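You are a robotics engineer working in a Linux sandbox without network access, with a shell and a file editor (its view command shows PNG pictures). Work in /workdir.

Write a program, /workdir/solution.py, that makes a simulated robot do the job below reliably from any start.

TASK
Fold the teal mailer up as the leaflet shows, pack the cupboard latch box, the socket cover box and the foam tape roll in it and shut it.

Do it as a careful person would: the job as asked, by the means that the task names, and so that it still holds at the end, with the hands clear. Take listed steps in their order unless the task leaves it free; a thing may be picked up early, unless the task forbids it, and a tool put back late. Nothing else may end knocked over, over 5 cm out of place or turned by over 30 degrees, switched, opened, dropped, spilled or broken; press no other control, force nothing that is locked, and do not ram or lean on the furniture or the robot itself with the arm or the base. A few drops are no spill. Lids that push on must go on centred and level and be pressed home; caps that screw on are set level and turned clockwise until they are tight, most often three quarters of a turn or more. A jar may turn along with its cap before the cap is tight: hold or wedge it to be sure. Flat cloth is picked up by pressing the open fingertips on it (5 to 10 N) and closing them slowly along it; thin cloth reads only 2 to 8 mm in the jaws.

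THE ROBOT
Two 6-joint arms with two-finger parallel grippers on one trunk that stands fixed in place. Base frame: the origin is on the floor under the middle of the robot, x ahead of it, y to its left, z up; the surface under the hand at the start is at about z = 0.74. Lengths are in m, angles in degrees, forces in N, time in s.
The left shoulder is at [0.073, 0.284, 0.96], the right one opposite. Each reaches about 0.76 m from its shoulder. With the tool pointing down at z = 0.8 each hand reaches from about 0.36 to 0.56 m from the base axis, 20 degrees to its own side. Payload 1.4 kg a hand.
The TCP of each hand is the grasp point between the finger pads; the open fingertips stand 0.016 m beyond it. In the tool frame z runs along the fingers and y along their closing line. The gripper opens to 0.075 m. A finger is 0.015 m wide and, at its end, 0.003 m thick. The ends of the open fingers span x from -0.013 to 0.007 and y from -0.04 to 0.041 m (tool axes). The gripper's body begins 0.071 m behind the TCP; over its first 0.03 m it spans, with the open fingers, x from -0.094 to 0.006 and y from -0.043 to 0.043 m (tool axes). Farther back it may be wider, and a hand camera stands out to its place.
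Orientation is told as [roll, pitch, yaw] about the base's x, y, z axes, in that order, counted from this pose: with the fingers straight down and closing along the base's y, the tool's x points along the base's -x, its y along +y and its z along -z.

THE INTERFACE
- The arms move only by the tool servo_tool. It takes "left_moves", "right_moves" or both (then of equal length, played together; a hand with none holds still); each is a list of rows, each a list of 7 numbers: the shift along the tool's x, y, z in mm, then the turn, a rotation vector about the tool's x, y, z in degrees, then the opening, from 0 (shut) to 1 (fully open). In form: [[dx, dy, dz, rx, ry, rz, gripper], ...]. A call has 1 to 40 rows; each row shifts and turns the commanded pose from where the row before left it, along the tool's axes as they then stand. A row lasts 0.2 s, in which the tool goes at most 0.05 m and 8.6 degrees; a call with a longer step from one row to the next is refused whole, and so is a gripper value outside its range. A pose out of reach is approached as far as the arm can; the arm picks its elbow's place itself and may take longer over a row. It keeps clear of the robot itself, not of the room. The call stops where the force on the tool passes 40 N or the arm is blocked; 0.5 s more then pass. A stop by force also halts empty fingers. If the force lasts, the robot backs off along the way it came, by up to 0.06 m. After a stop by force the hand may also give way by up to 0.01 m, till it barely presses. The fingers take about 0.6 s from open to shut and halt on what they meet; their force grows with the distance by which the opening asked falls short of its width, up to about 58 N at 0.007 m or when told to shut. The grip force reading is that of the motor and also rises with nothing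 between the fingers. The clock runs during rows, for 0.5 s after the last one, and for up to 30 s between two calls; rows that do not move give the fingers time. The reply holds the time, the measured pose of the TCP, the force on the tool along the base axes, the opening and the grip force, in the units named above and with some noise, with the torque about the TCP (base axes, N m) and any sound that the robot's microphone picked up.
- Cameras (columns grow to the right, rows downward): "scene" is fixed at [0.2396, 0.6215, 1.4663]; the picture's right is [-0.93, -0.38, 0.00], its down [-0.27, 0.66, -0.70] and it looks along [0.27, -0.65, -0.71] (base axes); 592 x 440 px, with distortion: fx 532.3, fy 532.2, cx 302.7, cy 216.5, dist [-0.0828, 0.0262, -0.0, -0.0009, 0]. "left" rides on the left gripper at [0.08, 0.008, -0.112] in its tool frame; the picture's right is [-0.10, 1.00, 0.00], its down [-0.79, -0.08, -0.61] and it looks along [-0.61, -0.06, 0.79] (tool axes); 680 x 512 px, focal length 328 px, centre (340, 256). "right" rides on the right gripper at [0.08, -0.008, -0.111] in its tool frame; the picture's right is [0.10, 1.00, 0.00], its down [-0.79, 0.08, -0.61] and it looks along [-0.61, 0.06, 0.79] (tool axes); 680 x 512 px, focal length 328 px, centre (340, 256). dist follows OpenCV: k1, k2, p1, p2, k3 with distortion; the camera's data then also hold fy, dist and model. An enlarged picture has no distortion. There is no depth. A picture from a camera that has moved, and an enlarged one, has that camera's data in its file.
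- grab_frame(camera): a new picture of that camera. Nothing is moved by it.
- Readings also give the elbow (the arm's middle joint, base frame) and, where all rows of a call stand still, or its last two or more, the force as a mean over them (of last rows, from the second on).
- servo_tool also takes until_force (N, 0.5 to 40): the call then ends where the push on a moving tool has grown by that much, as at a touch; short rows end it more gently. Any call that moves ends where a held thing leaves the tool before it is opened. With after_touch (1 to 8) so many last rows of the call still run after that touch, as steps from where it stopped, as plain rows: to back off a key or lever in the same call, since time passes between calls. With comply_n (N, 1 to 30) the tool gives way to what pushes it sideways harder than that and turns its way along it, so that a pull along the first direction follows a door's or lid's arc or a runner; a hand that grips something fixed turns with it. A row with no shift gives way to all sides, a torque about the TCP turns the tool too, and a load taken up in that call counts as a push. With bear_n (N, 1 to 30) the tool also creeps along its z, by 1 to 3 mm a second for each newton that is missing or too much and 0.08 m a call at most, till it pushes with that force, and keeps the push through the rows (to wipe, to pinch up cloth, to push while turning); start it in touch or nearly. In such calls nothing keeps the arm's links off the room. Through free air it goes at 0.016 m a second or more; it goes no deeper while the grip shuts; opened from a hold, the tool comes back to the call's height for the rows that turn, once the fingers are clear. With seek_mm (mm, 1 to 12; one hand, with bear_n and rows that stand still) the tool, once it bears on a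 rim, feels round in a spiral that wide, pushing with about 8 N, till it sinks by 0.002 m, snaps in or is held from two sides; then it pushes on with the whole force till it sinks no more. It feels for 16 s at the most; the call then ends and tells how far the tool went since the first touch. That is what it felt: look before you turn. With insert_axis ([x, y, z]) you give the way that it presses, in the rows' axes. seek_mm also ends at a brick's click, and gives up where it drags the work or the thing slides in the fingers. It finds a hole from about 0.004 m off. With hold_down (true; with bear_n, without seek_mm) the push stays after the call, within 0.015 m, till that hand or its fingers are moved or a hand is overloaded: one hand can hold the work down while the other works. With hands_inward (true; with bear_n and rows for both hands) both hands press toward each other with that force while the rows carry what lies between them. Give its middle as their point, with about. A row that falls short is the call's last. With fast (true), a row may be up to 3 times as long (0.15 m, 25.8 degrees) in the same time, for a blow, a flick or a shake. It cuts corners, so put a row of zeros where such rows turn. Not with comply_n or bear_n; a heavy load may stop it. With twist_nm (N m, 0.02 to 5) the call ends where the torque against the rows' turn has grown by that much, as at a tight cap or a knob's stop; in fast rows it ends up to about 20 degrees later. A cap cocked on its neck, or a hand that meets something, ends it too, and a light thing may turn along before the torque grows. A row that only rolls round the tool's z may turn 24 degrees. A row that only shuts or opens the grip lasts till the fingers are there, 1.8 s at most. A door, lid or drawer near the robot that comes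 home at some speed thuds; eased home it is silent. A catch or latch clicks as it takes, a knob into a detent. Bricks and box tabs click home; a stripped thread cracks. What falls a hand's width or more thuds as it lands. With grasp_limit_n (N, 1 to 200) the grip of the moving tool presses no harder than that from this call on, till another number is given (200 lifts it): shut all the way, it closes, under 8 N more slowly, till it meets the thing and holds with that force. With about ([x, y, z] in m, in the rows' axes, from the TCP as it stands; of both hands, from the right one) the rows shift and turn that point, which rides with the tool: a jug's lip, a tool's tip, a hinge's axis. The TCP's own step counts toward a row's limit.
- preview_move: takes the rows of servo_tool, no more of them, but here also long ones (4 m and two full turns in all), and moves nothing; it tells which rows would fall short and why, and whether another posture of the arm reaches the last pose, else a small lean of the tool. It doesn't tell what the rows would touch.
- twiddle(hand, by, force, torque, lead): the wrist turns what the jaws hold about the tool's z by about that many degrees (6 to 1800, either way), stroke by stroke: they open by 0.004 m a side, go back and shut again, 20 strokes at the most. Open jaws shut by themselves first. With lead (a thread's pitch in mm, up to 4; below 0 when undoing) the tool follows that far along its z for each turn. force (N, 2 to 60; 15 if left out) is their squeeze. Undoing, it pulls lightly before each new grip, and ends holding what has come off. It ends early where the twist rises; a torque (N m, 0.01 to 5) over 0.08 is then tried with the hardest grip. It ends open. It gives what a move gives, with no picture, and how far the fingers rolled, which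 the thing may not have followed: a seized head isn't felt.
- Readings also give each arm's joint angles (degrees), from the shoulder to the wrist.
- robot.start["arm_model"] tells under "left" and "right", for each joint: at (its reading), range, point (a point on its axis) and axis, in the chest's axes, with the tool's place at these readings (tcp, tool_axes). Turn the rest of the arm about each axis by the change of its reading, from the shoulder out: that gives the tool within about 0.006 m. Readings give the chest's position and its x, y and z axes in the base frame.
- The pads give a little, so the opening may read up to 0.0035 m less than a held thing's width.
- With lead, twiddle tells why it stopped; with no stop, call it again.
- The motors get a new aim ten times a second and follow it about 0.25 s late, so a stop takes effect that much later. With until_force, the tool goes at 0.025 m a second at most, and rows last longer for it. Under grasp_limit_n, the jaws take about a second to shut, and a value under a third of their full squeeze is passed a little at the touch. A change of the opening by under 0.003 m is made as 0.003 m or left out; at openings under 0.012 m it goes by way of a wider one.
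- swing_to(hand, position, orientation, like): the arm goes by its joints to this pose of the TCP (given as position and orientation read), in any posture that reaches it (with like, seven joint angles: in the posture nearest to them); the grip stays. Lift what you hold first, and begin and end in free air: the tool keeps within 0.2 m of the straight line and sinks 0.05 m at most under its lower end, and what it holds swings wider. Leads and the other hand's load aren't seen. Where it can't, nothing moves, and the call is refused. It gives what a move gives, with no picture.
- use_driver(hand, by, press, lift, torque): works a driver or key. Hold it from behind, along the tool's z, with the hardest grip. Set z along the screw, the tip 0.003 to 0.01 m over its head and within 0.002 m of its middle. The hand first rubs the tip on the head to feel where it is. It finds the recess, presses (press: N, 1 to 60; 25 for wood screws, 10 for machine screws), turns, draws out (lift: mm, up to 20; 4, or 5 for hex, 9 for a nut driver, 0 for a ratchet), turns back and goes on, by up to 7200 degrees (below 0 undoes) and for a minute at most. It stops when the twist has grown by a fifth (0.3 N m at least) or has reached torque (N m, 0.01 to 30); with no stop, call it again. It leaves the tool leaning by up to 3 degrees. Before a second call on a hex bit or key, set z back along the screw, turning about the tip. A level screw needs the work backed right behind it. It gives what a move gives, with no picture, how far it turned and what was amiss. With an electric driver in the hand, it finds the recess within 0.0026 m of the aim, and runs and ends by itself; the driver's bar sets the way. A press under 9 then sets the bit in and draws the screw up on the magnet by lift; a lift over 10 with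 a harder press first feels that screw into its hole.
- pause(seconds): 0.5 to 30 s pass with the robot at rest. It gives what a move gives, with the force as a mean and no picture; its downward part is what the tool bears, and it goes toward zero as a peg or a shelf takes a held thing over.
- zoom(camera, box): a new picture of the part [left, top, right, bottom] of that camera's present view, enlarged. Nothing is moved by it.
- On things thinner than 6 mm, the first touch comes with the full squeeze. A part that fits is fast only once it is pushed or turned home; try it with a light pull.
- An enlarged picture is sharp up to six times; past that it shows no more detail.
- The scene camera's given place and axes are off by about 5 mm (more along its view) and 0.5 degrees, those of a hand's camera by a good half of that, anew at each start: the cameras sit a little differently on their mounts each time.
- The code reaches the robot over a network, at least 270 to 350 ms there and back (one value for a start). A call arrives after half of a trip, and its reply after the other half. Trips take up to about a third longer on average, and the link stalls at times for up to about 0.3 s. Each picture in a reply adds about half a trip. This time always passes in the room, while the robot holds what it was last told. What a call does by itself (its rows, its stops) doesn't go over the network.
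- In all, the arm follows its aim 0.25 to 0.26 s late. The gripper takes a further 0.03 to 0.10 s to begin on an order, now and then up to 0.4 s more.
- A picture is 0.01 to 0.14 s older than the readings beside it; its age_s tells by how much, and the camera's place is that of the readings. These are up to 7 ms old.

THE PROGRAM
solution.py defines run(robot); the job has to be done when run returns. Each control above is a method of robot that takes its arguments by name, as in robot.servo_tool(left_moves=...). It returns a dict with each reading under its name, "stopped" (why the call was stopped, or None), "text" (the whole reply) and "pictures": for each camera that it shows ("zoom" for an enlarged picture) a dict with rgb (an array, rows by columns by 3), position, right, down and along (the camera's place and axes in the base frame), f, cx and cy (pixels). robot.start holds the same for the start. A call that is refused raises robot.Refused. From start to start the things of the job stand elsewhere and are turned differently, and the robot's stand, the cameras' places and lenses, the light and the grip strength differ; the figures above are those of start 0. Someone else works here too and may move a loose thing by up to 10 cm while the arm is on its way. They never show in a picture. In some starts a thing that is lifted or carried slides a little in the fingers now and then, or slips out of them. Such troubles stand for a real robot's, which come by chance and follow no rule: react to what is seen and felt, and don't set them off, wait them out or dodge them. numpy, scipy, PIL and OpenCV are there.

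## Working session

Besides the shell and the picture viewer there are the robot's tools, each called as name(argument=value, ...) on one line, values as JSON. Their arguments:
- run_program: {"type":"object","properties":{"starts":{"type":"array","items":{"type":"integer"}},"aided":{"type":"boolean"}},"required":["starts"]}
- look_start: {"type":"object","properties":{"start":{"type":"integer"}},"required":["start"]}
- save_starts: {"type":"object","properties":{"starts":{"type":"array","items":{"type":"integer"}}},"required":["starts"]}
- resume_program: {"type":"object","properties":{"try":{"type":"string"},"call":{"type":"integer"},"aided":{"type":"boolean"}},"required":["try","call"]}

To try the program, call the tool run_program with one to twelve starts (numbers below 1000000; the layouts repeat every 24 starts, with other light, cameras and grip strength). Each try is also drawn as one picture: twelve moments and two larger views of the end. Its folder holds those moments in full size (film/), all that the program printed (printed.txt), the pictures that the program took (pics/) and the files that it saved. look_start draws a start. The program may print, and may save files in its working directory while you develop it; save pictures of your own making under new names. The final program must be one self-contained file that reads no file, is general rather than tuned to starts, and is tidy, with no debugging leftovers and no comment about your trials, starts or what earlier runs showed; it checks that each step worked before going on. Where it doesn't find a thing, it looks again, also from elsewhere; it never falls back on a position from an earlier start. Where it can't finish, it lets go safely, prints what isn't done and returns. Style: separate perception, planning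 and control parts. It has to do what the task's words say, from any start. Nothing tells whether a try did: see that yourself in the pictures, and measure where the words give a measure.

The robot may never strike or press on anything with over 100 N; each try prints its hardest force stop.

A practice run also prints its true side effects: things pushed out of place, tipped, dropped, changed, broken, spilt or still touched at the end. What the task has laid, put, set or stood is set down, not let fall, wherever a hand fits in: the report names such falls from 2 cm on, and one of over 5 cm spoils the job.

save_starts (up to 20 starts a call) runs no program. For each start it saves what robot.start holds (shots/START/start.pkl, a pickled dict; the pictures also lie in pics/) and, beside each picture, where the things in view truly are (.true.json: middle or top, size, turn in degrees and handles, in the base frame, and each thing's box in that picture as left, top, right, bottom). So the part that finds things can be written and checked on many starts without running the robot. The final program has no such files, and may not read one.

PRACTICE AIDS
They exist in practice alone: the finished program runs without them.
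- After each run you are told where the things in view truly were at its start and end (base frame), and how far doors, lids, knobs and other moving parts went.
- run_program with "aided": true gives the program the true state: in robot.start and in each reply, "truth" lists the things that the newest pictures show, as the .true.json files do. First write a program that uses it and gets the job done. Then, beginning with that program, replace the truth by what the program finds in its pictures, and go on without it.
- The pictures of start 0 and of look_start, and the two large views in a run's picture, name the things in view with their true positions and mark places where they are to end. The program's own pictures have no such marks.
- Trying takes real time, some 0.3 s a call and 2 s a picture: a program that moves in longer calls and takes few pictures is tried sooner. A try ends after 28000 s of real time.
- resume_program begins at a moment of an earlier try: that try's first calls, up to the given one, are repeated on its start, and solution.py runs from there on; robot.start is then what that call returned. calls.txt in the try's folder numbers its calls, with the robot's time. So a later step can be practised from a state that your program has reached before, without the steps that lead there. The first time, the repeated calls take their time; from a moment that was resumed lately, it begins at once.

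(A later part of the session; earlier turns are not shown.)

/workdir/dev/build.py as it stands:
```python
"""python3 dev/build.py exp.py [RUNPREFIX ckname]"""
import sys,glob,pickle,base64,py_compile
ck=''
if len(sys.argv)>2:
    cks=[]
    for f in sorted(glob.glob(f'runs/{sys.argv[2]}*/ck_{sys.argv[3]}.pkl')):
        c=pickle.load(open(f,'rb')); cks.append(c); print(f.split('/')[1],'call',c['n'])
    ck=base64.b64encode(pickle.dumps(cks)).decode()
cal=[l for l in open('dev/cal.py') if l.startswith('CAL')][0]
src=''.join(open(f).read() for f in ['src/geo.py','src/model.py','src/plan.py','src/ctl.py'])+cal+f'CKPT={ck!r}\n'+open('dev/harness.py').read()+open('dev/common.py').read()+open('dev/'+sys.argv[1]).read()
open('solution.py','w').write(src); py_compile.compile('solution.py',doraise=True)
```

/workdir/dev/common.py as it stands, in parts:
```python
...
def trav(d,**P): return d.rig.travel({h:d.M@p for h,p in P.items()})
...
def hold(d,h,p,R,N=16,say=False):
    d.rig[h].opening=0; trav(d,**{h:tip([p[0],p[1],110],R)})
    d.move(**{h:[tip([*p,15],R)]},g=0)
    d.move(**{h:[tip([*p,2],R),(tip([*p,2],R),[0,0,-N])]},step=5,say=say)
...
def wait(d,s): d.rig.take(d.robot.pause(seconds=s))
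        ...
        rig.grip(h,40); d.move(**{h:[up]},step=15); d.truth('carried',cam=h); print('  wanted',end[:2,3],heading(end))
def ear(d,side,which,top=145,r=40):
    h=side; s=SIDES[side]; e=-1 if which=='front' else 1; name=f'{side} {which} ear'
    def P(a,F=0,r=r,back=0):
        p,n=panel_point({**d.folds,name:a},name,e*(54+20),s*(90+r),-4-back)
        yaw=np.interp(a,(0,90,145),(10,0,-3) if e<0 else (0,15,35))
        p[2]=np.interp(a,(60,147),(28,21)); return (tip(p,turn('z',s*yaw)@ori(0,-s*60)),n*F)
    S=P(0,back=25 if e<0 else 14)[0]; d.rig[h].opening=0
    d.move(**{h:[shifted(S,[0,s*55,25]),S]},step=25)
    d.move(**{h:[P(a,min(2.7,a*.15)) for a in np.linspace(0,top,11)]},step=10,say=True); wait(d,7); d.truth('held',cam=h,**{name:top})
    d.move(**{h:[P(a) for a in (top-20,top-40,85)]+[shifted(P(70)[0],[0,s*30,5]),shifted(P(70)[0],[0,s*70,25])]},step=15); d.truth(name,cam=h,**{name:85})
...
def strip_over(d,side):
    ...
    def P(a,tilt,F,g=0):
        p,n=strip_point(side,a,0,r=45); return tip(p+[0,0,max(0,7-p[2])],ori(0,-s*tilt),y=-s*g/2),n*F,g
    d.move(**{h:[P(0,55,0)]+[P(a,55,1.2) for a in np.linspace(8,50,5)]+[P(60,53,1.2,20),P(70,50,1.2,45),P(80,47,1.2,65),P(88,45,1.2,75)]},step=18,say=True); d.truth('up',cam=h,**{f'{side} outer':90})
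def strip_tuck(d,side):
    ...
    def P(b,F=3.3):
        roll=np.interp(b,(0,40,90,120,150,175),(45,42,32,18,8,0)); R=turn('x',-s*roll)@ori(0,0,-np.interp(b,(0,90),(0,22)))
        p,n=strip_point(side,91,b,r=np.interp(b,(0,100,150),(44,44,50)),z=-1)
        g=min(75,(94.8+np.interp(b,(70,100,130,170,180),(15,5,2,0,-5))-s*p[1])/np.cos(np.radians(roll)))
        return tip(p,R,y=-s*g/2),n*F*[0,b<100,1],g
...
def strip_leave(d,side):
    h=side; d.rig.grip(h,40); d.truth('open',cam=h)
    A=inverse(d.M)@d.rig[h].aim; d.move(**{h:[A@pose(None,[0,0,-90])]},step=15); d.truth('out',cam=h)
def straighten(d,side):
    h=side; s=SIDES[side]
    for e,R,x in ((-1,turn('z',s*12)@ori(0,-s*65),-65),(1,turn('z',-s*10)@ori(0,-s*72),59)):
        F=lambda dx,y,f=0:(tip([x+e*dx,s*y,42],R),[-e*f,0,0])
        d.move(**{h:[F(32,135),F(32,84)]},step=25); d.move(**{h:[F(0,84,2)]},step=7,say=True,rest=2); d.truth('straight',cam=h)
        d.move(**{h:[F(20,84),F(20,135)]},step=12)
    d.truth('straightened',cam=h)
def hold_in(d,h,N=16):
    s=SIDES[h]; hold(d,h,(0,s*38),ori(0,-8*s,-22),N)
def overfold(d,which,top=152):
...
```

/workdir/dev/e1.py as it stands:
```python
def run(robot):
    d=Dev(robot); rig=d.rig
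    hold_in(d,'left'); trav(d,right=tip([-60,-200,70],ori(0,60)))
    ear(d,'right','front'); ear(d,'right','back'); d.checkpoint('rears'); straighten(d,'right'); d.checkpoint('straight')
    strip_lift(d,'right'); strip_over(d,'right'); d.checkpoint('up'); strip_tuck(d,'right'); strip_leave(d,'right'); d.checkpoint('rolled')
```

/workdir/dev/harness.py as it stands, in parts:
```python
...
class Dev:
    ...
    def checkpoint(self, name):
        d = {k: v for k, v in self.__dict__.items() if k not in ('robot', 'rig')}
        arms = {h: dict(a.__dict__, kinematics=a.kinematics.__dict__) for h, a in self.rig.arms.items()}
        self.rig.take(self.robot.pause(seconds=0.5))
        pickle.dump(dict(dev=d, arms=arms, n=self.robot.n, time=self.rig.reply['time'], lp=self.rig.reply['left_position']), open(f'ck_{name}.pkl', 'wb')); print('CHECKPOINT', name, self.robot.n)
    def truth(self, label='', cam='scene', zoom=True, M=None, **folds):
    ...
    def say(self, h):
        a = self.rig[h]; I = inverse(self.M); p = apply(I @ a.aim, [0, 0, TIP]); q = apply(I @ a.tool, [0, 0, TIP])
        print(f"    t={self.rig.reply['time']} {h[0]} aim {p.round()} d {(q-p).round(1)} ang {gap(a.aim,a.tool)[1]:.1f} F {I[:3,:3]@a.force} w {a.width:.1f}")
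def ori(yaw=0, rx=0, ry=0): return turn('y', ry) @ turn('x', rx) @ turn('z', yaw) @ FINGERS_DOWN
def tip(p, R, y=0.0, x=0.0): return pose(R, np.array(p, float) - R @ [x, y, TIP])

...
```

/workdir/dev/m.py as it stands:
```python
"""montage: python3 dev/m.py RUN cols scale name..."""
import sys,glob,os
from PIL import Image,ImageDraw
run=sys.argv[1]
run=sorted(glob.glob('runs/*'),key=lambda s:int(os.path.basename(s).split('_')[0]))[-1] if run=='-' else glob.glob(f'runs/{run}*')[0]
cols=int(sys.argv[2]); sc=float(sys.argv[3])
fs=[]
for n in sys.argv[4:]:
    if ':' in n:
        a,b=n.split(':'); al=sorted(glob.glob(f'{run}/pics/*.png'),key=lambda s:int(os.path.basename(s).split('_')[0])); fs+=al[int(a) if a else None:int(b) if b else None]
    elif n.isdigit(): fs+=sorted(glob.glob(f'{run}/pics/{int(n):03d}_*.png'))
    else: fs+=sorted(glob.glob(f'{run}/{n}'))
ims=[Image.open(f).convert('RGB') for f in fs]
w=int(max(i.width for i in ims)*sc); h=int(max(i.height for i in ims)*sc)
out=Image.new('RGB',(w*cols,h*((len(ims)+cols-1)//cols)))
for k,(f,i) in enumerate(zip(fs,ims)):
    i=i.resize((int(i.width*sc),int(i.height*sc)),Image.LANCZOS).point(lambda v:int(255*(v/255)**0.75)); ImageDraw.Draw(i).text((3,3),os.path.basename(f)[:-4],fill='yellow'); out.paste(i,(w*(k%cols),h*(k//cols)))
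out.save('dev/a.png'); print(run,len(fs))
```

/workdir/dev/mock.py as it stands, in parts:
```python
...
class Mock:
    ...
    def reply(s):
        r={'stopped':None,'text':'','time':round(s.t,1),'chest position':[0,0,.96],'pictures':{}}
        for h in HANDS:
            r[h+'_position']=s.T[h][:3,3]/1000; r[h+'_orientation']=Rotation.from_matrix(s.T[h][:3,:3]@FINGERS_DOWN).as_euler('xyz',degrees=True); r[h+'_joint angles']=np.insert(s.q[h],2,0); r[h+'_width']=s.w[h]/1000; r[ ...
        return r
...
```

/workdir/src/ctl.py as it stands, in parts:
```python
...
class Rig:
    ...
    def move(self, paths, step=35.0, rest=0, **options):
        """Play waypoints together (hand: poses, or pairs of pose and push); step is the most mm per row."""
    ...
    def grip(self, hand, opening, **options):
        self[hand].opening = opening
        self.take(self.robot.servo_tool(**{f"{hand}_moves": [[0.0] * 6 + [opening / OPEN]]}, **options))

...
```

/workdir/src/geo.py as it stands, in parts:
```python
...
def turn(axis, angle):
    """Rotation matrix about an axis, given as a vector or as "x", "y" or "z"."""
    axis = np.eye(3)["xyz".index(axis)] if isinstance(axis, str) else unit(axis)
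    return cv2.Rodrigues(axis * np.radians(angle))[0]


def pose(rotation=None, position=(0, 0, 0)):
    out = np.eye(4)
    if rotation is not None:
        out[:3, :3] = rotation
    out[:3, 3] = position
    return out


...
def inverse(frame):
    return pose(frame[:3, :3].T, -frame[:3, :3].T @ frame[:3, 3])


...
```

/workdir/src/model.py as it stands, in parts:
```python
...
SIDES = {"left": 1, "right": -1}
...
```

```bash
cd /workdir; python3 - <<'E'
s=open('dev/common.py').read()
s=s.replace("(10,0,-3) if e<0 else (0,15,35)","(10,15,22) if e<0 else (3,18,35)").replace("turn('z',s*yaw)@ori(0,-s*60)),n*F)","turn('z',s*yaw)@ori(0,-s*62)),n*F)")
s=s.replace("ori(0,0,-np.interp(b,(0,90),(0,22)))","ori(0,0,-np.interp(b,(0,90),(15,33)))").replace("ori(0,-s*tilt),y=-s*g/2),n*F,g","turn('x',-s*tilt)@ori(0,0,-a/6),y=-s*g/2),n*F,g")
s=s.replace("hold(d,h,(0,s*38),ori(0,-8*s,-22),N)","hold(d,h,(4,s*38),turn('x',-8*s)@ori(0,0,-33),N)")
s=s.replace("trav(d,**{h:tip([p[0],p[1],110],R)})","trav(d,**{h:tip([*p,15],R)@pose(None,[0,0,-105])})")
a=s.index('def straighten'); b=s.index('def hold_in')
s=s[:a]+'''def straighten(d,side):
    h=side; s=SIDES[side]
    F=lambda x,y,z,f=0:(tip([x,s*y,z],turn('z',s*15)@ori(0,-s*62)),[f,0,0])
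    d.move(**{h:[F(60,175,110),F(122,175,130),F(122,125,130)]},step=25); d.move(**{h:[F(52,125,132,-.5)]},step=10,say=True,rest=2); d.truth('straight',cam=h,back=92)
    d.move(**{h:[F(80,125,130),F(80,175,130),F(-90,135,50),F(-90,84,42)]},step=18); d.move(**{h:[F(-65,84,42,1.5)]},step=7,say=True,rest=2); d.truth('straight',cam=h,front=92,back=85)
    d.move(**{h:[F(-85,84,42),F(-85,135,50)]},step=12); d.truth('straightened',cam=h,front=85)
'''+s[b:]
open('dev/common.py','w').write(s)
E
python3 dev/build.py e1.py 041 away; python3 dev/mock.py 041 away 2>&1| grep '??\|rror\|snap'
```

```text
041_start10 call 127
   ?? t=328 {'lxmin': 181}
  snap held {'l': {'base': 0, 'front': 11, 'LFE': 11}, 'r': {'front': 7, 'RFE': 0}}
  snap right front ear {'l': {'base': 0, 'front': 11, 'LFE': 11}, 'r': {}}
  snap held {'l': {'base': 0, 'front': 11, 'LFE': 11}, 'r': {'RFE': 4, 'RBE': 0}}
  snap right back ear {'l': {'base': 0, 'front': 11, 'LFE': 11}, 'r': {}}
  snap straight {'l': {'base': 0, 'front': 11, 'lid': 7, 'LFE': 11, 'LW': 8}, 'r': {'RW': 0}}
   ?? t=365 {'rxmin': 178}
  snap straight {'l': {'base': 0, 'front': 2, 'LFE': 2}, 'r': {'front': 0, 'RFE': 1}}
   ?? t=369 {'rxmin': 183}
  snap straightened {'l': {'base': 0, 'front': 10, 'LFE': 10}, 'r': {}}
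  snap lifted {'l': {'base': 0, 'front': 10, 'LFE': 10}, 'r': {}}
  snap released {'l': {'base': 0, 'front': 10, 'LFE': 10}, 'r': {}}
  snap up {'l': {'base': 0, 'front': 10, 'LFE': 10}, 'r': {'RI': 4}}
  snap tuck {'l': {'base': 0, 'front': 10, 'LFE': 10}, 'r': {'RI': 0}}
  snap tuck {'l': {'base': 0, 'front': 10, 'LFE': 10}, 'r': {'RFE': 6, 'RBE': 9, 'RO': 7, 'RI': 0}}
  snap tuck {'l': {'base': 0, 'front': 10, 'LFE': 10}, 'r': {'RFE': 2, 'RBE': 3, 'RO': 2, 'RI': 0}}
   ?? t=397 {'arms': 159}
  snap tuck {'l': {'base': 0, 'front': 10, 'LFE': 10}, 'r': {'RFE': 0, 'RBE': 0, 'RO': 1, 'RT': 9, 'RI': 0}}
   ?? t=399 {'arms': 147}
  snap tuck {'l': {'base': 0, 'front': 10, 'LFE': 10}, 'r': {'RFE': 0, 'RBE': 0, 'RO': 0, 'RT': 0, 'RI': 1}}
   ?? t=400 {'arms': 147}
  snap squeezed {'l': {'base': 0, 'front': 10, 'LFE': 10}, 'r': {'RFE': 0, 'RBE': 0, 'RO': 0, 'RT': 0, 'RI': 0}}
   ?? t=401 {'arms': 147}
  snap open {'l': {'base': 0, 'front': 10, 'LFE': 10}, 'r': {'RFE': 11, 'RBE': 11, 'RO': 12}}
   ?? t=403 {'arms': 150}
  snap out {'l': {'base': 0, 'front': 10, 'LFE': 10}, 'r': {}}
```

resume_program(try="041_start10", call=127, aided=true)

```text
start 10: the program crashed; ended at 356 s after 10 calls; force stops 0; side effects: kit mailer is still touched; kit mailer front is still touched; picture: runs/043_start10/film.png
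truly, at the start (base frame, m): teal mailer middle [0.379, -0.05, 0.741], turned -86.0 degrees; cupboard latch box middle [0.507, 0.376, 0.749], turned -176.0 degrees; teal mailer inside top [0.382, -0.049, 0.743], turned -86.0 degrees; socket cover box middle [0.301, -0.363, 0.748], turned 26.0 degrees; foam tape roll middle [0.462, -0.394, 0.748], turned 134.0 degrees; teal mailer left front ear middle [0.281, 0.057, 0.741], turned to -0.0 degrees (shut 90.0, open 0.0); teal mailer right inner wall middle [0.394, -0.258, 0.741], turned to 0.0 degrees (shut 90.0, open 0.0); teal mailer right wall top middle [0.391, -0.219, 0.741], turned to 0.0 degrees (shut 90.0, open 0.0); teal mailer front wall middle [0.289, -0.056, 0.741], turned to -0.0 degrees (shut 90.0, open 0.0); teal mailer right outer wall middle [0.388, -0.179, 0.741], turned to -0.0 degrees (shut 90.0, open 0.0); teal mailer left outer wall middle [0.369, 0.08, 0.741], turned to -0.0 degrees (shut 90.0, open 0.0); teal mailer right front ear middle [0.298, -0.17, 0.741], turned to -0.0 degrees (shut 90.0, open 0.0); teal mailer left wall top middle [0.366, 0.12, 0.741], turned to 0.0 degrees (shut 90.0, open 0.0); teal mailer left inner wall middle [0.363, 0.159, 0.741], turned to 0.0 degrees (shut 90.0, open 0.0); teal mailer right back ear middle [0.476, -0.157, 0.741], turned to 0.0 degrees (shut 90.0, open 0.0); teal mailer left back ear middle [0.459, 0.071, 0.741], turned to 0.0 degrees (shut 90.0, open 0.0)
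truly, at the end (base frame, m): teal mailer middle [0.433, 0.021, 0.741], turned -70.0 degrees; cupboard latch box middle [0.507, 0.376, 0.749], turned -176.0 degrees; teal mailer inside top [0.436, 0.022, 0.743], turned -70.0 degrees; teal mailer front wall middle [0.379, 0.001, 0.778], turned to 84.6 degrees (shut 90.0, open 0.0); teal mailer back wall middle [0.491, 0.043, 0.777], turned to 77.1 degrees (shut 90.0, open 0.0); teal mailer right front ear middle [0.429, -0.098, 0.778], turned to 32.3 degrees (shut 90.0, open 0.0); teal mailer left front ear middle [0.339, 0.108, 0.776], turned to -1.0 degrees (shut 90.0, open 0.0); teal mailer left outer wall middle [0.387, 0.143, 0.742], turned to 0.1 degrees (shut 90.0, open 0.0); teal mailer right wall top middle [0.492, -0.138, 0.742], turned to 0.0 degrees (shut 90.0, open 0.0); teal mailer right inner wall middle [0.505, -0.175, 0.742], turned to 0.0 degrees (shut 90.0, open 0.0); teal mailer left back ear middle [0.452, 0.15, 0.775], turned to -3.5 degrees (shut 90.0, open 0.0); teal mailer right outer wall middle [0.478, -0.101, 0.742], turned to 0.0 degrees (shut 90.0, open 0.0); teal mailer left wall top middle [0.373, 0.18, 0.742], turned to -0.0 degrees (shut 90.0, open 0.0); teal mailer lid middle [0.505, 0.048, 0.865], turned to 5.5 degrees (shut 90.0, open 0.0); teal mailer left lid wing middle [0.467, 0.15, 0.864], turned to 0.0 degrees (shut 90.0, open 0.0); teal mailer right back ear middle [0.532, -0.064, 0.775], turned to -3.5 degrees (shut 90.0, open 0.0)
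truly, parts that move: teal mailer left front ear turns from 90 (shut) to 0 (open) degrees: -0 at the start, -1 to -0 on the way, -1 at the end; teal mailer right inner wall turns from 90 (shut) to 0 (open) degrees: 0 at the start, 0 to 0 on the way, 0 at the end; teal mailer right wall top turns from 90 (shut) to 0 (open) degrees: 0 at the start, 0 to 0 on the way, 0 at the end; teal mailer front wall turns from 90 (shut) to 0 (open) degrees: -0 at the start, -0 to 90.1 on the way, 84.6 at the end; teal mailer right outer wall turns from 90 (shut) to 0 (open) degrees: -0 at the start, -0 to 0.3 on the way, 0 at the end; teal mailer left outer wall turns from 90 (shut) to 0 (open) degrees: -0 at the start, -0 to 0.1 on the way, 0.1 at the end; teal mailer right front ear turns from 90 (shut) to 0 (open) degrees: -0 at the start, -1 to 32.6 on the way, 32.3 at the end; teal mailer left wall top turns from 90 (shut) to 0 (open) degrees: 0 at the start, -0.1 to 0 on the way, -0 at the end
    t=343.5 r aim [-29. -60.  21.] d [-18.   -2.   -4.7] ang 4.2 F [ 2.9 -3.  -3.5] w 0.0
  [held] [417.  12.] 6.9  back=79 front=90 LBE=-4 LFE=-1 lid=6 RBE=-4 RFE=33
  [right front ear] [433.  21.] 20.3  back=77 front=85 LBE=-4 LFE=-1 lid=6 RFE=32
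Traceback (most recent call last):
  File "solution.py", line 634, in run
    ear(d,'right','front'); ear(d,'right','back'); d.checkpoint('rears'); straighten(d,'right'); d.checkpoint('straight')
                            ~~~^^^^^^^^^^^^^^^^^^
  File "solution.py", line 582, in ear
    d.move(**{h:[shifted(S,[0,s*55,25]),S]},step=25)
    ~~~~~~^^^^^^^^^^^^^^^^^^^^^^^^^^^^^^^^^^^^^^^^^^
  File "solution.py", line 487, in move
    ok = self.rig.move(P, **k)
  File "solution.py", line 393, in move
    rows[hand].append(self[hand].row_to(between(a, b, share), f + share * (g - f)))
                      ~~~~~~~~~~~~~~~~~^^^^^^^^^^^^^^^^^^^^^^^^^^^^^^^^^^^^^^^^^^^
  File "solution.py", line 355, in row_to
    if miss > 8: raise RuntimeError(f'IK short {self.hand} {miss:.0f} {angles.round()} at {goal[:3,3].round()}')
                 ^^^^^^^^^^^^^^^^^^^^^^^^^^^^^^^^^^^^^^^^^^^^^^^^^^^^^^^^^^^^^^^^^^^^^^^^^^^^^^^^^^^^^^^^^^^^^^^
RuntimeError: IK short right 18 [  1.  79.  38.  74.  29. -15.] at [ 530. -151.  800.]
```

```bash
cd /workdir; python3 dev/m.py 043 3 0.62 -2: 'film/11*'; tail -12 runs/043_start10/calls.txt | cut -c1-200
```

```text
runs/043_start10 3
126 323.8 s servo_tool
127 325.1 s pause
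128 327.8 s servo_tool
129 329.5 s servo_tool
130 332.6 s servo_tool
131 335.5 s servo_tool
132 338.4 s servo_tool
133 343.5 s servo_tool
134 351.4 s pause
135 351.7 s grab_frame
136 355.0 s servo_tool
137 355.3 s grab_frame
```

View /workdir/dev/a.png

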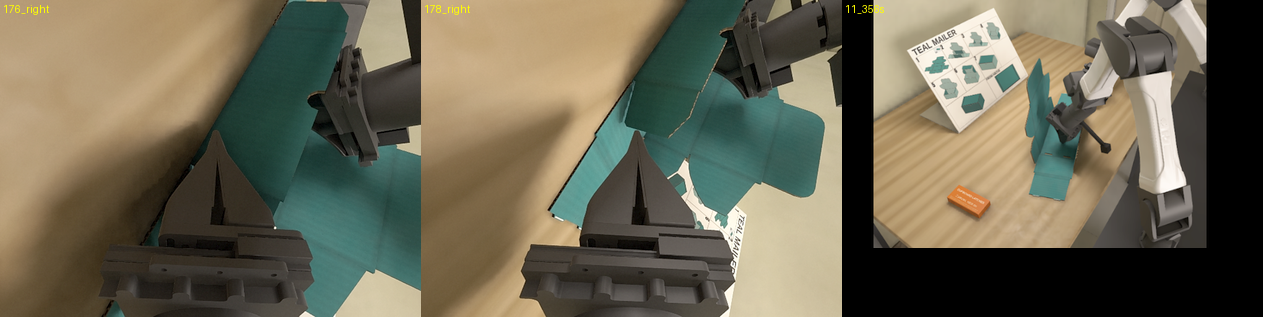

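```bash
cd /workdir; cp dev/e1.py dev/e3.py; cat > dev/e1.py <<'E'
def run(robot):
    d=Dev(robot); rig=d.rig
    R=turn('x',-8)@ori(0,0,-33); T=tip([4,38,15],R); rig['left'].opening=0
    trav(d,left=T@pose(None,[0,0,-105])); d.truth('',cam='right'); d.move(left=T,say=True); d.truth('',cam='right')
    d.move(left=tip([4,38,2],R),step=5,say=True); d.move(left=[(tip([4,38,2],R),[0,0,-16])],say=True); d.truth('',cam='right'); d.truth('',cam='left')
    trav(d,right=tip([-60,-200,70],ori(0,60))); d.say('left'); d.truth('',cam='right')
E
python3 dev/build.py e1.py 041 away
```

```text
041_start10 call 127
```

resume_program(try="041_start10", call=127, aided=true)

```text
start 10: the program ran to its end; ended at 339 s after 10 calls; force stops 0; side effects: kit mailer is still touched; picture: runs/044_start10/film.png
truly, at the start (base frame, m): teal mailer middle [0.379, -0.05, 0.741], turned -86.0 degrees; cupboard latch box middle [0.507, 0.376, 0.749], turned -176.0 degrees; teal mailer inside top [0.382, -0.049, 0.743], turned -86.0 degrees; socket cover box middle [0.301, -0.363, 0.748], turned 26.0 degrees; foam tape roll middle [0.462, -0.394, 0.748], turned 134.0 degrees; teal mailer left front ear middle [0.281, 0.057, 0.741], turned to -0.0 degrees (shut 90.0, open 0.0); teal mailer right inner wall middle [0.394, -0.258, 0.741], turned to 0.0 degrees (shut 90.0, open 0.0); teal mailer right wall top middle [0.391, -0.219, 0.741], turned to 0.0 degrees (shut 90.0, open 0.0); teal mailer front wall middle [0.289, -0.056, 0.741], turned to -0.0 degrees (shut 90.0, open 0.0); teal mailer right outer wall middle [0.388, -0.179, 0.741], turned to -0.0 degrees (shut 90.0, open 0.0); teal mailer left outer wall middle [0.369, 0.08, 0.741], turned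 to -0.0 degrees (shut 90.0, open 0.0); teal mailer right front ear middle [0.298, -0.17, 0.741], turned to -0.0 degrees (shut 90.0, open 0.0); teal mailer left wall top middle [0.366, 0.12, 0.741], turned to 0.0 degrees (shut 90.0, open 0.0); teal mailer left inner wall middle [0.363, 0.159, 0.741], turned to 0.0 degrees (shut 90.0, open 0.0); teal mailer right back ear middle [0.476, -0.157, 0.741], turned to 0.0 degrees (shut 90.0, open 0.0); teal mailer left back ear middle [0.459, 0.071, 0.741], turned to 0.0 degrees (shut 90.0, open 0.0)
truly, at the end (base frame, m): teal mailer middle [0.403, -0.002, 0.741], turned -90.0 degrees; cupboard latch box middle [0.507, 0.376, 0.749], turned -176.0 degrees; teal mailer front wall middle [0.346, -0.002, 0.777], turned to 84.0 degrees (shut 90.0, open 0.0); teal mailer back wall middle [0.463, -0.002, 0.778], turned to 80.6 degrees (shut 90.0, open 0.0); teal mailer left outer wall middle [0.403, 0.128, 0.742], turned to 0.1 degrees (shut 90.0, open 0.0); teal mailer left front ear middle [0.345, 0.112, 0.776], turned to -1.0 degrees (shut 90.0, open 0.0); teal mailer right inner wall middle [0.404, -0.211, 0.742], turned to -0.0 degrees (shut 90.0, open 0.0); teal mailer left back ear middle [0.464, 0.112, 0.776], turned to -3.5 degrees (shut 90.0, open 0.0); teal mailer right front ear middle [0.345, -0.116, 0.776], turned to -1.0 degrees (shut 90.0, open 0.0); teal mailer right wall top middle [0.404, -0.172, 0.742], turned to 0.0 degrees (shut 90.0, open 0.0); teal mailer right outer wall middle [0.404, -0.132, 0.742], turned to 0.3 degrees (shut 90.0, open 0.0); teal mailer left wall top middle [0.403, 0.168, 0.742], turned to -0.1 degrees (shut 90.0, open 0.0); teal mailer lid middle [0.473, -0.002, 0.866], turned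 to 5.5 degrees (shut 90.0, open 0.0); teal mailer left lid wing middle [0.473, 0.107, 0.865], turned to 0.0 degrees (shut 90.0, open 0.0); teal mailer right back ear middle [0.465, -0.116, 0.776], turned to -3.5 degrees (shut 90.0, open 0.0); teal mailer right lid wing middle [0.473, -0.111, 0.865], turned to 0.0 degrees (shut 90.0, open 0.0)
truly, parts that move: teal mailer left front ear turns from 90 (shut) to 0 (open) degrees: -0 at the start, -1 to -0 on the way, -1 at the end; teal mailer right inner wall turns from 90 (shut) to 0 (open) degrees: 0 at the start, 0 to 0 on the way, -0 at the end; teal mailer right wall top turns from 90 (shut) to 0 (open) degrees: 0 at the start, 0 to 0 on the way, 0 at the end; teal mailer front wall turns from 90 (shut) to 0 (open) degrees: -0 at the start, -0 to 84 on the way, 84 at the end; teal mailer right outer wall turns from 90 (shut) to 0 (open) degrees: -0 at the start, -0 to 0.3 on the way, 0.3 at the end; teal mailer left outer wall turns from 90 (shut) to 0 (open) degrees: -0 at the start, -0 to 0.1 on the way, 0.1 at the end; teal mailer right front ear turns from 90 (shut) to 0 (open) degrees: -0 at the start, -1 to -0 on the way, -1 at the end; teal mailer left wall top turns from 90 (shut) to 0 (open) degrees: 0 at the start, -0.1 to 0 on the way, -0.1 at the end
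  [] [403.  -2.] 0.0  back=81 flap=-1 front=84 LBE=-4 LFE=-1 lid=6 RFE=-1
    t=330.0 l aim [ 4. 38. 15.] d [-1.6  0.3  0.3] ang 0.4 F [-5.7  2.9  2.4] w 0.0
  [] [403.  -2.] 0.0  back=81 front=84 LBE=-4 LFE=-1 lid=6 RBE=-4 RFE=-1
    t=332.1 l aim [ 4. 38.  2.] d [ 1.6 -2.2  3.8] ang 0.6 F [-2.1  0.   3. ] w 0.0
    t=334.5 l aim [ 4. 38.  2.] d [-3.8 -2.2 -0.6] ang 0.9 F [ 0.8 -0.4 16.8] w 0.0
  [] [403.  -2.] 0.0  back=81 front=84 LBE=-4 LFE=-1 lid=6 RBE=-4 RFE=-1
  [] [403.  -2.] 0.0  back=81 front=84 LBE=-4 LFE=-1 lid=6 RBE=-4 RFE=-1
    t=338.6 l aim [ 4. 38.  2.] d [-2.8 -0.9 -0.4] ang 0.8 F [-0.9  0.2 15.3] w 0.0
  [] [403.  -2.] 0.0  back=81 front=84 LBE=-4 LFE=-1 lid=6 RBE=-4 RFE=-1
```

```bash
cd /workdir; cp dev/e3.py dev/e1.py; python3 - <<'E'
s=open('dev/common.py').read()
s=s.replace("p[2]=np.interp(a,(60,147),(28,21));","p[2]=np.interp(a,(30,90,147),(19,24,20));").replace("def hold_in(d,h,N=16):","def hold_in(d,h,N=26):").replace("hold(d,h,(4,s*38),turn('x',-8*s)@ori(0,0,-33),N)","hold(d,h,(7,s*38),turn('x',-8*s)@ori(0,0,-31),N)")
s=s.replace("top=145,r=40","top=147,r=41")
open('dev/common.py','w').write(s)
E
python3 dev/build.py e1.py 041 away; python3 dev/mock.py 041 away 2>&1| grep 'rror'
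```

```text
041_start10 call 127
```

resume_program(try="041_start10", call=127, aided=true)

```text
start 10: the program ran to its end; ended at 443 s after 56 calls; force stops 0; side effects: kit mailer is still touched; picture: runs/045_start10/film.png
truly, at the start (base frame, m): teal mailer middle [0.379, -0.05, 0.741], turned -86.0 degrees; cupboard latch box middle [0.507, 0.376, 0.749], turned -176.0 degrees; teal mailer inside top [0.382, -0.049, 0.743], turned -86.0 degrees; socket cover box middle [0.301, -0.363, 0.748], turned 26.0 degrees; foam tape roll middle [0.462, -0.394, 0.748], turned 134.0 degrees; teal mailer left front ear middle [0.281, 0.057, 0.741], turned to -0.0 degrees (shut 90.0, open 0.0); teal mailer right inner wall middle [0.394, -0.258, 0.741], turned to 0.0 degrees (shut 90.0, open 0.0); teal mailer right wall top middle [0.391, -0.219, 0.741], turned to 0.0 degrees (shut 90.0, open 0.0); teal mailer front wall middle [0.289, -0.056, 0.741], turned to -0.0 degrees (shut 90.0, open 0.0); teal mailer right outer wall middle [0.388, -0.179, 0.741], turned to -0.0 degrees (shut 90.0, open 0.0); teal mailer left outer wall middle [0.369, 0.08, 0.741], turned to -0.0 degrees (shut 90.0, open 0.0); teal mailer right front ear middle [0.298, -0.17, 0.741], turned to -0.0 degrees (shut 90.0, open 0.0); teal mailer left wall top middle [0.366, 0.12, 0.741], turned to 0.0 degrees (shut 90.0, open 0.0); teal mailer left inner wall middle [0.363, 0.159, 0.741], turned to 0.0 degrees (shut 90.0, open 0.0); teal mailer right back ear middle [0.476, -0.157, 0.741], turned to 0.0 degrees (shut 90.0, open 0.0); teal mailer left back ear middle [0.459, 0.071, 0.741], turned to 0.0 degrees (shut 90.0, open 0.0)
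truly, at the end (base frame, m): teal mailer middle [0.403, -0.002, 0.741], turned -90.0 degrees; cupboard latch box middle [0.507, 0.376, 0.749], turned -176.0 degrees; teal mailer inside top [0.407, -0.002, 0.743], turned -90.0 degrees; foam tape roll middle [0.462, -0.395, 0.748], turned 133.0 degrees; teal mailer back wall middle [0.461, -0.002, 0.778], turned to 84.8 degrees (shut 90.0, open 0.0); teal mailer front wall middle [0.346, -0.002, 0.778], turned to 84.7 degrees (shut 90.0, open 0.0); teal mailer right inner wall middle [0.404, -0.105, 0.816], turned to 58.3 degrees (shut 90.0, open 0.0); teal mailer right front ear middle [0.37, -0.093, 0.779], turned to 88.2 degrees (shut 90.0, open 0.0); teal mailer left outer wall middle [0.403, 0.128, 0.742], turned to 0.1 degrees (shut 90.0, open 0.0); teal mailer right wall top middle [0.404, -0.14, 0.802], turned to 53.4 degrees (shut 90.0, open 0.0); teal mailer left back ear middle [0.462, 0.112, 0.776], turned to -3.4 degrees (shut 90.0, open 0.0); teal mailer left front ear middle [0.346, 0.112, 0.776], turned to -0.9 degrees (shut 90.0, open 0.0); teal mailer right outer wall middle [0.404, -0.118, 0.77], turned to 51.4 degrees (shut 90.0, open 0.0); teal mailer right back ear middle [0.437, -0.093, 0.779], turned to 87.1 degrees (shut 90.0, open 0.0); teal mailer right lid wing middle [0.463, -0.111, 0.866], turned to 1.1 degrees (shut 90.0, open 0.0); teal mailer lid middle [0.464, -0.002, 0.867], turned to 5.6 degrees (shut 90.0, open 0.0)
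truly, parts that move: teal mailer left front ear turns from 90 (shut) to 0 (open) degrees: -0 at the start, -1 to -0 on the way, -0.9 at the end; teal mailer right inner wall turns from 90 (shut) to 0 (open) degrees: 0 at the start, 0 to 110.9 on the way, 58.3 at the end; teal mailer right wall top turns from 90 (shut) to 0 (open) degrees: 0 at the start, 0 to 94.6 on the way, 53.4 at the end; teal mailer front wall turns from 90 (shut) to 0 (open) degrees: -0 at the start, -0 to 92.6 on the way, 84.7 at the end; teal mailer right outer wall turns from 90 (shut) to 0 (open) degrees: -0 at the start, -0 to 90.4 on the way, 51.4 at the end; teal mailer left outer wall turns from 90 (shut) to 0 (open) degrees: -0 at the start, -0 to 0.1 on the way, 0.1 at the end; teal mailer right front ear turns from 90 (shut) to 0 (open) degrees: -0 at the start, -1 to 161.4 on the way, 88.2 at the end; teal mailer left wall top turns from 90 (shut) to 0 (open) degrees: 0 at the start, -0.1 to 0 on the way, -0.1 at the end
t=363.9 r aim [ 31. -59.  20.] d [ 7.1  0.8 10.5] ang 2.3 F [ 0.1 -1.   1.8] w 0.0
  [held] [403.  -2.] 0.0  back=67 front=76 LBE=-4 LFE=-1 lid=6 RBE=147 RFE=96
  [right back ear] [403.  -2.] 0.0  back=67 front=76 LBE=-4 LFE=-1 RBE=87 RFE=96
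CHECKPOINT rears 144
    t=382.7 r aim [  52. -125.  132.] d [ 0.7 -0.6 -1.2] ang 0.5 F [-0.3  1.  -1.1] w 0.0
  [straight] [403.  -2.] 0.0  back=87 front=76 LBE=-4 LFE=-1 lid=6 RBE=87 RFE=96 RW=14
    t=390.0 r aim [-65. -84.  42.] d [2.9 0.5 4.4] ang 1.3 F [-2.9 -0.3  1.7] w 0.0
  [straight] [403.  -2.] 0.0  back=85 front=93 LBE=-4 LFE=-1 lid=6 RBE=87 RFE=96
  [straightened] [403.  -2.] 0.0  back=85 front=85 LBE=-4 LFE=-1 lid=6 RBE=87 RFE=96
CHECKPOINT straight 153
[   0.4 -187.1   80.1]
  [lifted] [403.  -2.] 0.0  back=85 front=85 LBE=-3 LFE=-1 lid=6 RBE=87 RFE=96 RI=3 RT=9 RW=1
  [released] [403.  -2.] 0.0  back=85 front=85 LBE=-3 LFE=-1 lid=6 RBE=87 RFE=96 RI=3 RT=9
    t=416.1 r aim [  -0. -129.  100.] d [-2.   4.   1.6] ang 1.0 F [ 3.8 -1.5  0.1] w 74.7
  [up] [403.  -2.] 0.0  back=85 front=85 LBE=-3 LFE=-1 lid=6 RBE=87 RFE=96 RI=11 RO=75 RT=23 RW=1
CHECKPOINT up 164
    t=421.6 r aim [  0. -82.  84.] d [-5.3  5.7  3.1] ang 1.7 F [-1.6 -1.   0.5] w 72.0
  [tuck] [403.  -2.] 0.0  back=85 front=85 LBE=-3 LFE=-1 lid=6 RBE=90 RFE=96 RI=18 RO=90 RT=39 RW=1
    t=424.2 r aim [ -0. -73.  62.] d [-7.2 -0.2 -1.3] ang 1.5 F [1.8 0.3 2.7] w 72.0
  [tuck] [403.  -2.] 0.0  back=85 front=85 LBE=-3 LFE=-1 lid=6 RBE=89 RFE=96 RI=17 RO=90 RT=74 RW=1
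    t=426.5 r aim [ -0. -71.  47.] d [-5.  -0.2 -0.9] ang 1.0 F [-6.  -2.5  3.1] w 54.8
  [tuck] [403.  -2.] 0.0  back=85 front=85 LBE=-3 LFE=-1 lid=6 RBE=89 RFE=95 RI=32 RO=90 RT=87 RW=1
    t=428.7 r aim [  0. -77.  31.] d [-3.2  1.4  2.1] ang 0.5 F [ 3.2  1.6 -0.3] w 38.0
  [tuck] [403.  -2.] 0.0  back=85 front=85 LBE=-3 LFE=-1 lid=6 RBE=89 RFE=90 RI=55 RO=89 RT=95 RW=1
    t=430.9 r aim [  0. -87.  24.] d [-0.7  2.   5.2] ang 0.9 F [-0.6  0.7 -0.4] w 23.2
  [tuck] [403.  -2.] 0.0  back=85 front=85 LBE=-3 LFE=-1 lid=6 RBE=89 RFE=90 RI=71 RO=89 RT=93 RW=1
    t=435.4 r aim [  0. -87.  24.] d [-1.7  1.8  5. ] ang 0.5 F [1.1 1.3 3.1] w 17.7
  [squeezed] [403.  -2.] 0.0  back=85 front=85 LBE=-3 LFE=-1 lid=6 RBE=90 RFE=90 RI=98 RO=90 RT=73 RW=1
CHECKPOINT squeezed 178
  [open] [404.  -2.] 0.0  back=85 front=85 LBE=-3 LFE=-1 lid=6 RBE=89 RFE=89 RI=91 RO=89 RT=70 RW=1
  [out] [403.  -2.] 0.0  back=85 front=85 LBE=-3 LFE=-1 lid=6 RBE=87 RFE=88 RI=58 RO=51 RT=53 RW=1
CHECKPOINT rolled 183
```

```bash
cd /workdir; cat > dev/e1.py <<'E'
def run(robot):
    d=Dev(robot); rig=d.rig; h='right'
    rig.grip(h,0,grasp_limit_n=40); wait(d,1); d.say(h); d.truth('40',cam=h); print(rig.reply['text'][-300:])
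    rig.grip(h,0,grasp_limit_n=200); wait(d,1); d.say(h); d.truth('58',cam=h); print(rig.reply['right_grip_force'])
    strip_leave(d,'right'); d.checkpoint('rolled')
E
python3 dev/build.py e1.py 045 squeezed
```

```text
045_start10 call 178
```

resume_program(try="045_start10", call=178, aided=true)

```text
start 10: the program ran to its end; ended at 450 s after 11 calls; force stops 0; side effects: kit mailer is still touched; picture: runs/046_start10/film.png
truly, at the start (base frame, m): teal mailer middle [0.379, -0.05, 0.741], turned -86.0 degrees; cupboard latch box middle [0.507, 0.376, 0.749], turned -176.0 degrees; teal mailer inside top [0.382, -0.049, 0.743], turned -86.0 degrees; socket cover box middle [0.301, -0.363, 0.748], turned 26.0 degrees; foam tape roll middle [0.462, -0.394, 0.748], turned 134.0 degrees; teal mailer left front ear middle [0.281, 0.057, 0.741], turned to -0.0 degrees (shut 90.0, open 0.0); teal mailer right inner wall middle [0.394, -0.258, 0.741], turned to 0.0 degrees (shut 90.0, open 0.0); teal mailer right wall top middle [0.391, -0.219, 0.741], turned to 0.0 degrees (shut 90.0, open 0.0); teal mailer front wall middle [0.289, -0.056, 0.741], turned to -0.0 degrees (shut 90.0, open 0.0); teal mailer right outer wall middle [0.388, -0.179, 0.741], turned to -0.0 degrees (shut 90.0, open 0.0); teal mailer left outer wall middle [0.369, 0.08, 0.741], turned to -0.0 degrees (shut 90.0, open 0.0); teal mailer right front ear middle [0.298, -0.17, 0.741], turned to -0.0 degrees (shut 90.0, open 0.0); teal mailer left wall top middle [0.366, 0.12, 0.741], turned to 0.0 degrees (shut 90.0, open 0.0); teal mailer left inner wall middle [0.363, 0.159, 0.741], turned to 0.0 degrees (shut 90.0, open 0.0); teal mailer right back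 ear middle [0.476, -0.157, 0.741], turned to 0.0 degrees (shut 90.0, open 0.0); teal mailer left back ear middle [0.459, 0.071, 0.741], turned to 0.0 degrees (shut 90.0, open 0.0)
truly, at the end (base frame, m): teal mailer middle [0.403, -0.002, 0.741], turned -90.0 degrees; cupboard latch box middle [0.507, 0.376, 0.749], turned -176.0 degrees; teal mailer inside top [0.407, -0.002, 0.743], turned -90.0 degrees; foam tape roll middle [0.462, -0.395, 0.748], turned 133.0 degrees; teal mailer back wall middle [0.461, -0.002, 0.778], turned to 84.9 degrees (shut 90.0, open 0.0); teal mailer front wall middle [0.346, -0.002, 0.778], turned to 84.7 degrees (shut 90.0, open 0.0); teal mailer right inner wall middle [0.404, -0.104, 0.814], turned to 62.9 degrees (shut 90.0, open 0.0); teal mailer right front ear middle [0.37, -0.093, 0.779], turned to 87.3 degrees (shut 90.0, open 0.0); teal mailer left outer wall middle [0.403, 0.128, 0.742], turned to 0.1 degrees (shut 90.0, open 0.0); teal mailer right wall top middle [0.404, -0.14, 0.802], turned to 50.9 degrees (shut 90.0, open 0.0); teal mailer left back ear middle [0.462, 0.112, 0.776], turned to -3.4 degrees (shut 90.0, open 0.0); teal mailer left front ear middle [0.346, 0.112, 0.776], turned to -0.9 degrees (shut 90.0, open 0.0); teal mailer right outer wall middle [0.404, -0.118, 0.77], turned to 51.5 degrees (shut 90.0, open 0.0); teal mailer right back ear middle [0.437, -0.093, 0.779], turned to 87.1 degrees (shut 90.0, open 0.0); teal mailer right lid wing middle [0.463, -0.111, 0.866], turned to 1.1 degrees (shut 90.0, open 0.0); teal mailer lid middle [0.464, -0.002, 0.867], turned to 5.6 degrees (shut 90.0, open 0.0)
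truly, parts that move: teal mailer left front ear turns from 90 (shut) to 0 (open) degrees: -0 at the start, -1 to -0 on the way, -0.9 at the end; teal mailer right inner wall turns from 90 (shut) to 0 (open) degrees: 0 at the start, 0 to 111 on the way, 62.9 at the end; teal mailer right wall top turns from 90 (shut) to 0 (open) degrees: 0 at the start, 0 to 94.6 on the way, 50.9 at the end; teal mailer front wall turns from 90 (shut) to 0 (open) degrees: -0 at the start, -0 to 92.6 on the way, 84.7 at the end; teal mailer right outer wall turns from 90 (shut) to 0 (open) degrees: -0 at the start, -0 to 90.4 on the way, 51.5 at the end; teal mailer left outer wall turns from 90 (shut) to 0 (open) degrees: -0 at the start, -0 to 0.1 on the way, 0.1 at the end; teal mailer right front ear turns from 90 (shut) to 0 (open) degrees: -0 at the start, -1 to 161.4 on the way, 87.3 at the end; teal mailer left wall top turns from 90 (shut) to 0 (open) degrees: 0 at the start, -0.1 to 0 on the way, -0.1 at the end
    t=440.2 r aim [  0. -87.  24.] d [-1.6 -2.7  4.8] ang 0.8 F [-1.5 -1.3  3.1] w 8.8
  [40] [404.  -2.] 0.0  back=85 front=85 LBE=-3 LFE=-1 lid=6 RBE=90 RFE=90 RI=111 RO=90 RT=69 RW=1
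3.09]
right_torque: [0.14, -0.02, 0.06]
right_width: 0.0088
right_grip_force: 32.4
right_joint angles: [36.4, 27.7, 0.0, 122.2, 3.7, 108.5, 35.4]
right_elbow: [0.1749, -0.215, 1.1941]
chest position: [-0.0003, 0.0, 0.9598]
chest axes: [[1.0, 0.0, 0.0004], [0.0, 1.0, 0.0001], [-0.0004, -0.0001, 1.0]]
    t=443.6 r aim [ -1. -87.  24.] d [-1.6 -2.7  4.8] ang 0.7 F [-2.  -2.6  3.5] w 8.5
  [58] [404.  -2.] 0.0  back=85 front=85 LBE=-3 LFE=-1 lid=6 RBE=90 RFE=90 RI=111 RO=90 RT=69 RW=1
55.6
  [open] [404.  -2.] 0.0  back=85 front=85 LBE=-3 LFE=-1 lid=6 RBE=89 RFE=89 RI=93 RO=89 RT=69 RW=1
  [out] [403.  -2.] 0.0  back=85 front=85 LBE=-3 LFE=-1 lid=6 RBE=87 RFE=87 RI=63 RO=52 RT=51 RW=1
CHECKPOINT rolled 189
```

```bash
cd /workdir; cat > dev/e1.py <<'E'
def run(robot):
    d=Dev(robot); rig=d.rig; h='right'
    rig.grip(h,0,grasp_limit_n=45); d.say(h); d.truth('45',cam=h)
    rig.robot.zoom(camera='right',box=[250,100,470,270])
    A=inverse(d.M)@rig[h].tool
    for lim,N in ((20,25),(14,25),(9,20)):
        d.move(right=[(A,[0,0,-N])],grasp_limit_n=lim,rest=4,say=True); d.truth(f'{lim} {N}',cam=h); print(rig.reply['right_grip_force'])
        if d.folds['right top']>84: break
    rig.robot.zoom(camera='right',box=[250,100,470,270])
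    d.move(right=[inverse(d.M)@rig[h].tool])
    strip_leave(d,'right'); d.checkpoint('rolled')
E
python3 dev/build.py e1.py 045 squeezed
```

```text
045_start10 call 178
```

resume_program(try="045_start10", call=178, aided=true)

```text
start 10: the program ran to its end; ended at 459 s after 16 calls; force stops 0; side effects: kit mailer is still touched; kit mailer lid is still touched; picture: runs/047_start10/film.png
truly, at the start (base frame, m): teal mailer middle [0.379, -0.05, 0.741], turned -86.0 degrees; cupboard latch box middle [0.507, 0.376, 0.749], turned -176.0 degrees; teal mailer inside top [0.382, -0.049, 0.743], turned -86.0 degrees; socket cover box middle [0.301, -0.363, 0.748], turned 26.0 degrees; foam tape roll middle [0.462, -0.394, 0.748], turned 134.0 degrees; teal mailer left front ear middle [0.281, 0.057, 0.741], turned to -0.0 degrees (shut 90.0, open 0.0); teal mailer right inner wall middle [0.394, -0.258, 0.741], turned to 0.0 degrees (shut 90.0, open 0.0); teal mailer right wall top middle [0.391, -0.219, 0.741], turned to 0.0 degrees (shut 90.0, open 0.0); teal mailer front wall middle [0.289, -0.056, 0.741], turned to -0.0 degrees (shut 90.0, open 0.0); teal mailer right outer wall middle [0.388, -0.179, 0.741], turned to -0.0 degrees (shut 90.0, open 0.0); teal mailer left outer wall middle [0.369, 0.08, 0.741], turned to -0.0 degrees (shut 90.0, open 0.0); teal mailer right front ear middle [0.298, -0.17, 0.741], turned to -0.0 degrees (shut 90.0, open 0.0); teal mailer left wall top middle [0.366, 0.12, 0.741], turned to 0.0 degrees (shut 90.0, open 0.0); teal mailer left inner wall middle [0.363, 0.159, 0.741], turned to 0.0 degrees (shut 90.0, open 0.0); teal mailer right back ear middle [0.476, -0.157, 0.741],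 turned to 0.0 degrees (shut 90.0, open 0.0); teal mailer left back ear middle [0.459, 0.071, 0.741], turned to 0.0 degrees (shut 90.0, open 0.0)
truly, at the end (base frame, m): teal mailer middle [0.403, -0.002, 0.741], turned -90.0 degrees; cupboard latch box middle [0.507, 0.376, 0.749], turned -176.0 degrees; foam tape roll middle [0.462, -0.395, 0.748], turned 133.0 degrees; teal mailer back wall middle [0.459, -0.002, 0.778], turned to 87.3 degrees (shut 90.0, open 0.0); teal mailer front wall middle [0.348, -0.002, 0.778], turned to 87.8 degrees (shut 90.0, open 0.0); teal mailer right wall top middle [0.403, -0.092, 0.815], turned to 79.6 degrees (shut 90.0, open 0.0); teal mailer right front ear middle [0.372, -0.092, 0.777], turned to 89.5 degrees (shut 90.0, open 0.0); teal mailer left outer wall middle [0.403, 0.128, 0.742], turned to 0.1 degrees (shut 90.0, open 0.0); teal mailer right inner wall middle [0.403, -0.088, 0.78], turned to 99.7 degrees (shut 90.0, open 0.0); teal mailer left front ear middle [0.348, 0.112, 0.777], turned to -0.9 degrees (shut 90.0, open 0.0); teal mailer left back ear middle [0.46, 0.112, 0.776], turned to -3.4 degrees (shut 90.0, open 0.0); teal mailer right outer wall middle [0.403, -0.095, 0.778], turned to 89.7 degrees (shut 90.0, open 0.0); teal mailer right lid wing middle [0.458, -0.111, 0.866], turned to 1.1 degrees (shut 90.0, open 0.0); teal mailer lid middle [0.458, -0.002, 0.867], turned to 5.5 degrees (shut 90.0, open 0.0); teal mailer left wall top middle [0.403, 0.168, 0.742], turned to -0.1 degrees (shut 90.0, open 0.0); teal mailer left lid wing middle [0.458, 0.107, 0.866], turned to 0.0 degrees (shut 90.0, open 0.0)
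truly, parts that move: teal mailer left front ear turns from 90 (shut) to 0 (open) degrees: -0 at the start, -0.9 to -0 on the way, -0.9 at the end; teal mailer right inner wall turns from 90 (shut) to 0 (open) degrees: 0 at the start, 0 to 111 on the way, 99.7 at the end; teal mailer right wall top turns from 90 (shut) to 0 (open) degrees: 0 at the start, 0 to 79.9 on the way, 79.6 at the end; teal mailer front wall turns from 90 (shut) to 0 (open) degrees: -0 at the start, -0 to 87.8 on the way, 87.8 at the end; teal mailer right outer wall turns from 90 (shut) to 0 (open) degrees: -0 at the start, -0 to 90.3 on the way, 89.7 at the end; teal mailer left outer wall turns from 90 (shut) to 0 (open) degrees: -0 at the start, -0 to 0.1 on the way, 0.1 at the end; teal mailer right front ear turns from 90 (shut) to 0 (open) degrees: -0 at the start, -0 to 89.9 on the way, 89.5 at the end; teal mailer left wall top turns from 90 (shut) to 0 (open) degrees: 0 at the start, -0.1 to 0 on the way, -0.1 at the end
    t=438.3 r aim [  0. -87.  24.] d [-1.6 -2.7  4.8] ang 0.8 F [-1.7 -2.5  2.4] w 8.5
  [45] [404.  -2.] 0.0  back=85 front=85 LBE=-3 LFE=-1 lid=6 RFE=90 RI=111 RO=90 RT=69 RW=1
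    t=443.6 r aim [ -3. -89.  29.] d [-6.6 -4.4 -5.4] ang 1.6 F [ 2.9 -0.4 19. ] w 8.8
  [20 25] [403.  -2.] 0.0  back=85 front=85 LBE=-3 LFE=-1 lid=6 RFE=90 RI=110 RO=90 RT=70 RW=1
24.1
     ~ 446.0 heard: click, click
    t=446.0 r aim [ -3. -89.  29.] d [-5.6 -4.5 -6.5] ang 1.5 F [ 3.1 -0.1 18.7] w 9.0
  [14 25] [403.  -2.] 0.0  back=87 front=87 LBE=-3 LFE=-1 lid=6 RFE=90 RI=100 RO=90 RT=80 RW=1
16.1
    t=448.8 r aim [ -3. -89.  29.] d [-4.1 -2.4 -8. ] ang 1.1 F [ 3.1 -0.7 12.7] w 9.5
  [9 20] [403.  -2.] 0.0  back=87 front=88 LBE=-3 LFE=-1 lid=6 RFE=90 RI=100 RO=90 RT=80 RW=1
10.3
  [open] [403.  -2.] 0.0  back=87 front=88 LBE=-3 LFE=-1 lid=6 RFE=90 RI=100 RO=90 RT=80 RW=1
  [out] [403.  -2.] 0.0  back=87 front=88 LBE=-3 LFE=-1 lid=6 RFE=90 RI=100 RO=90 RT=80 RW=1
CHECKPOINT rolled 194
```

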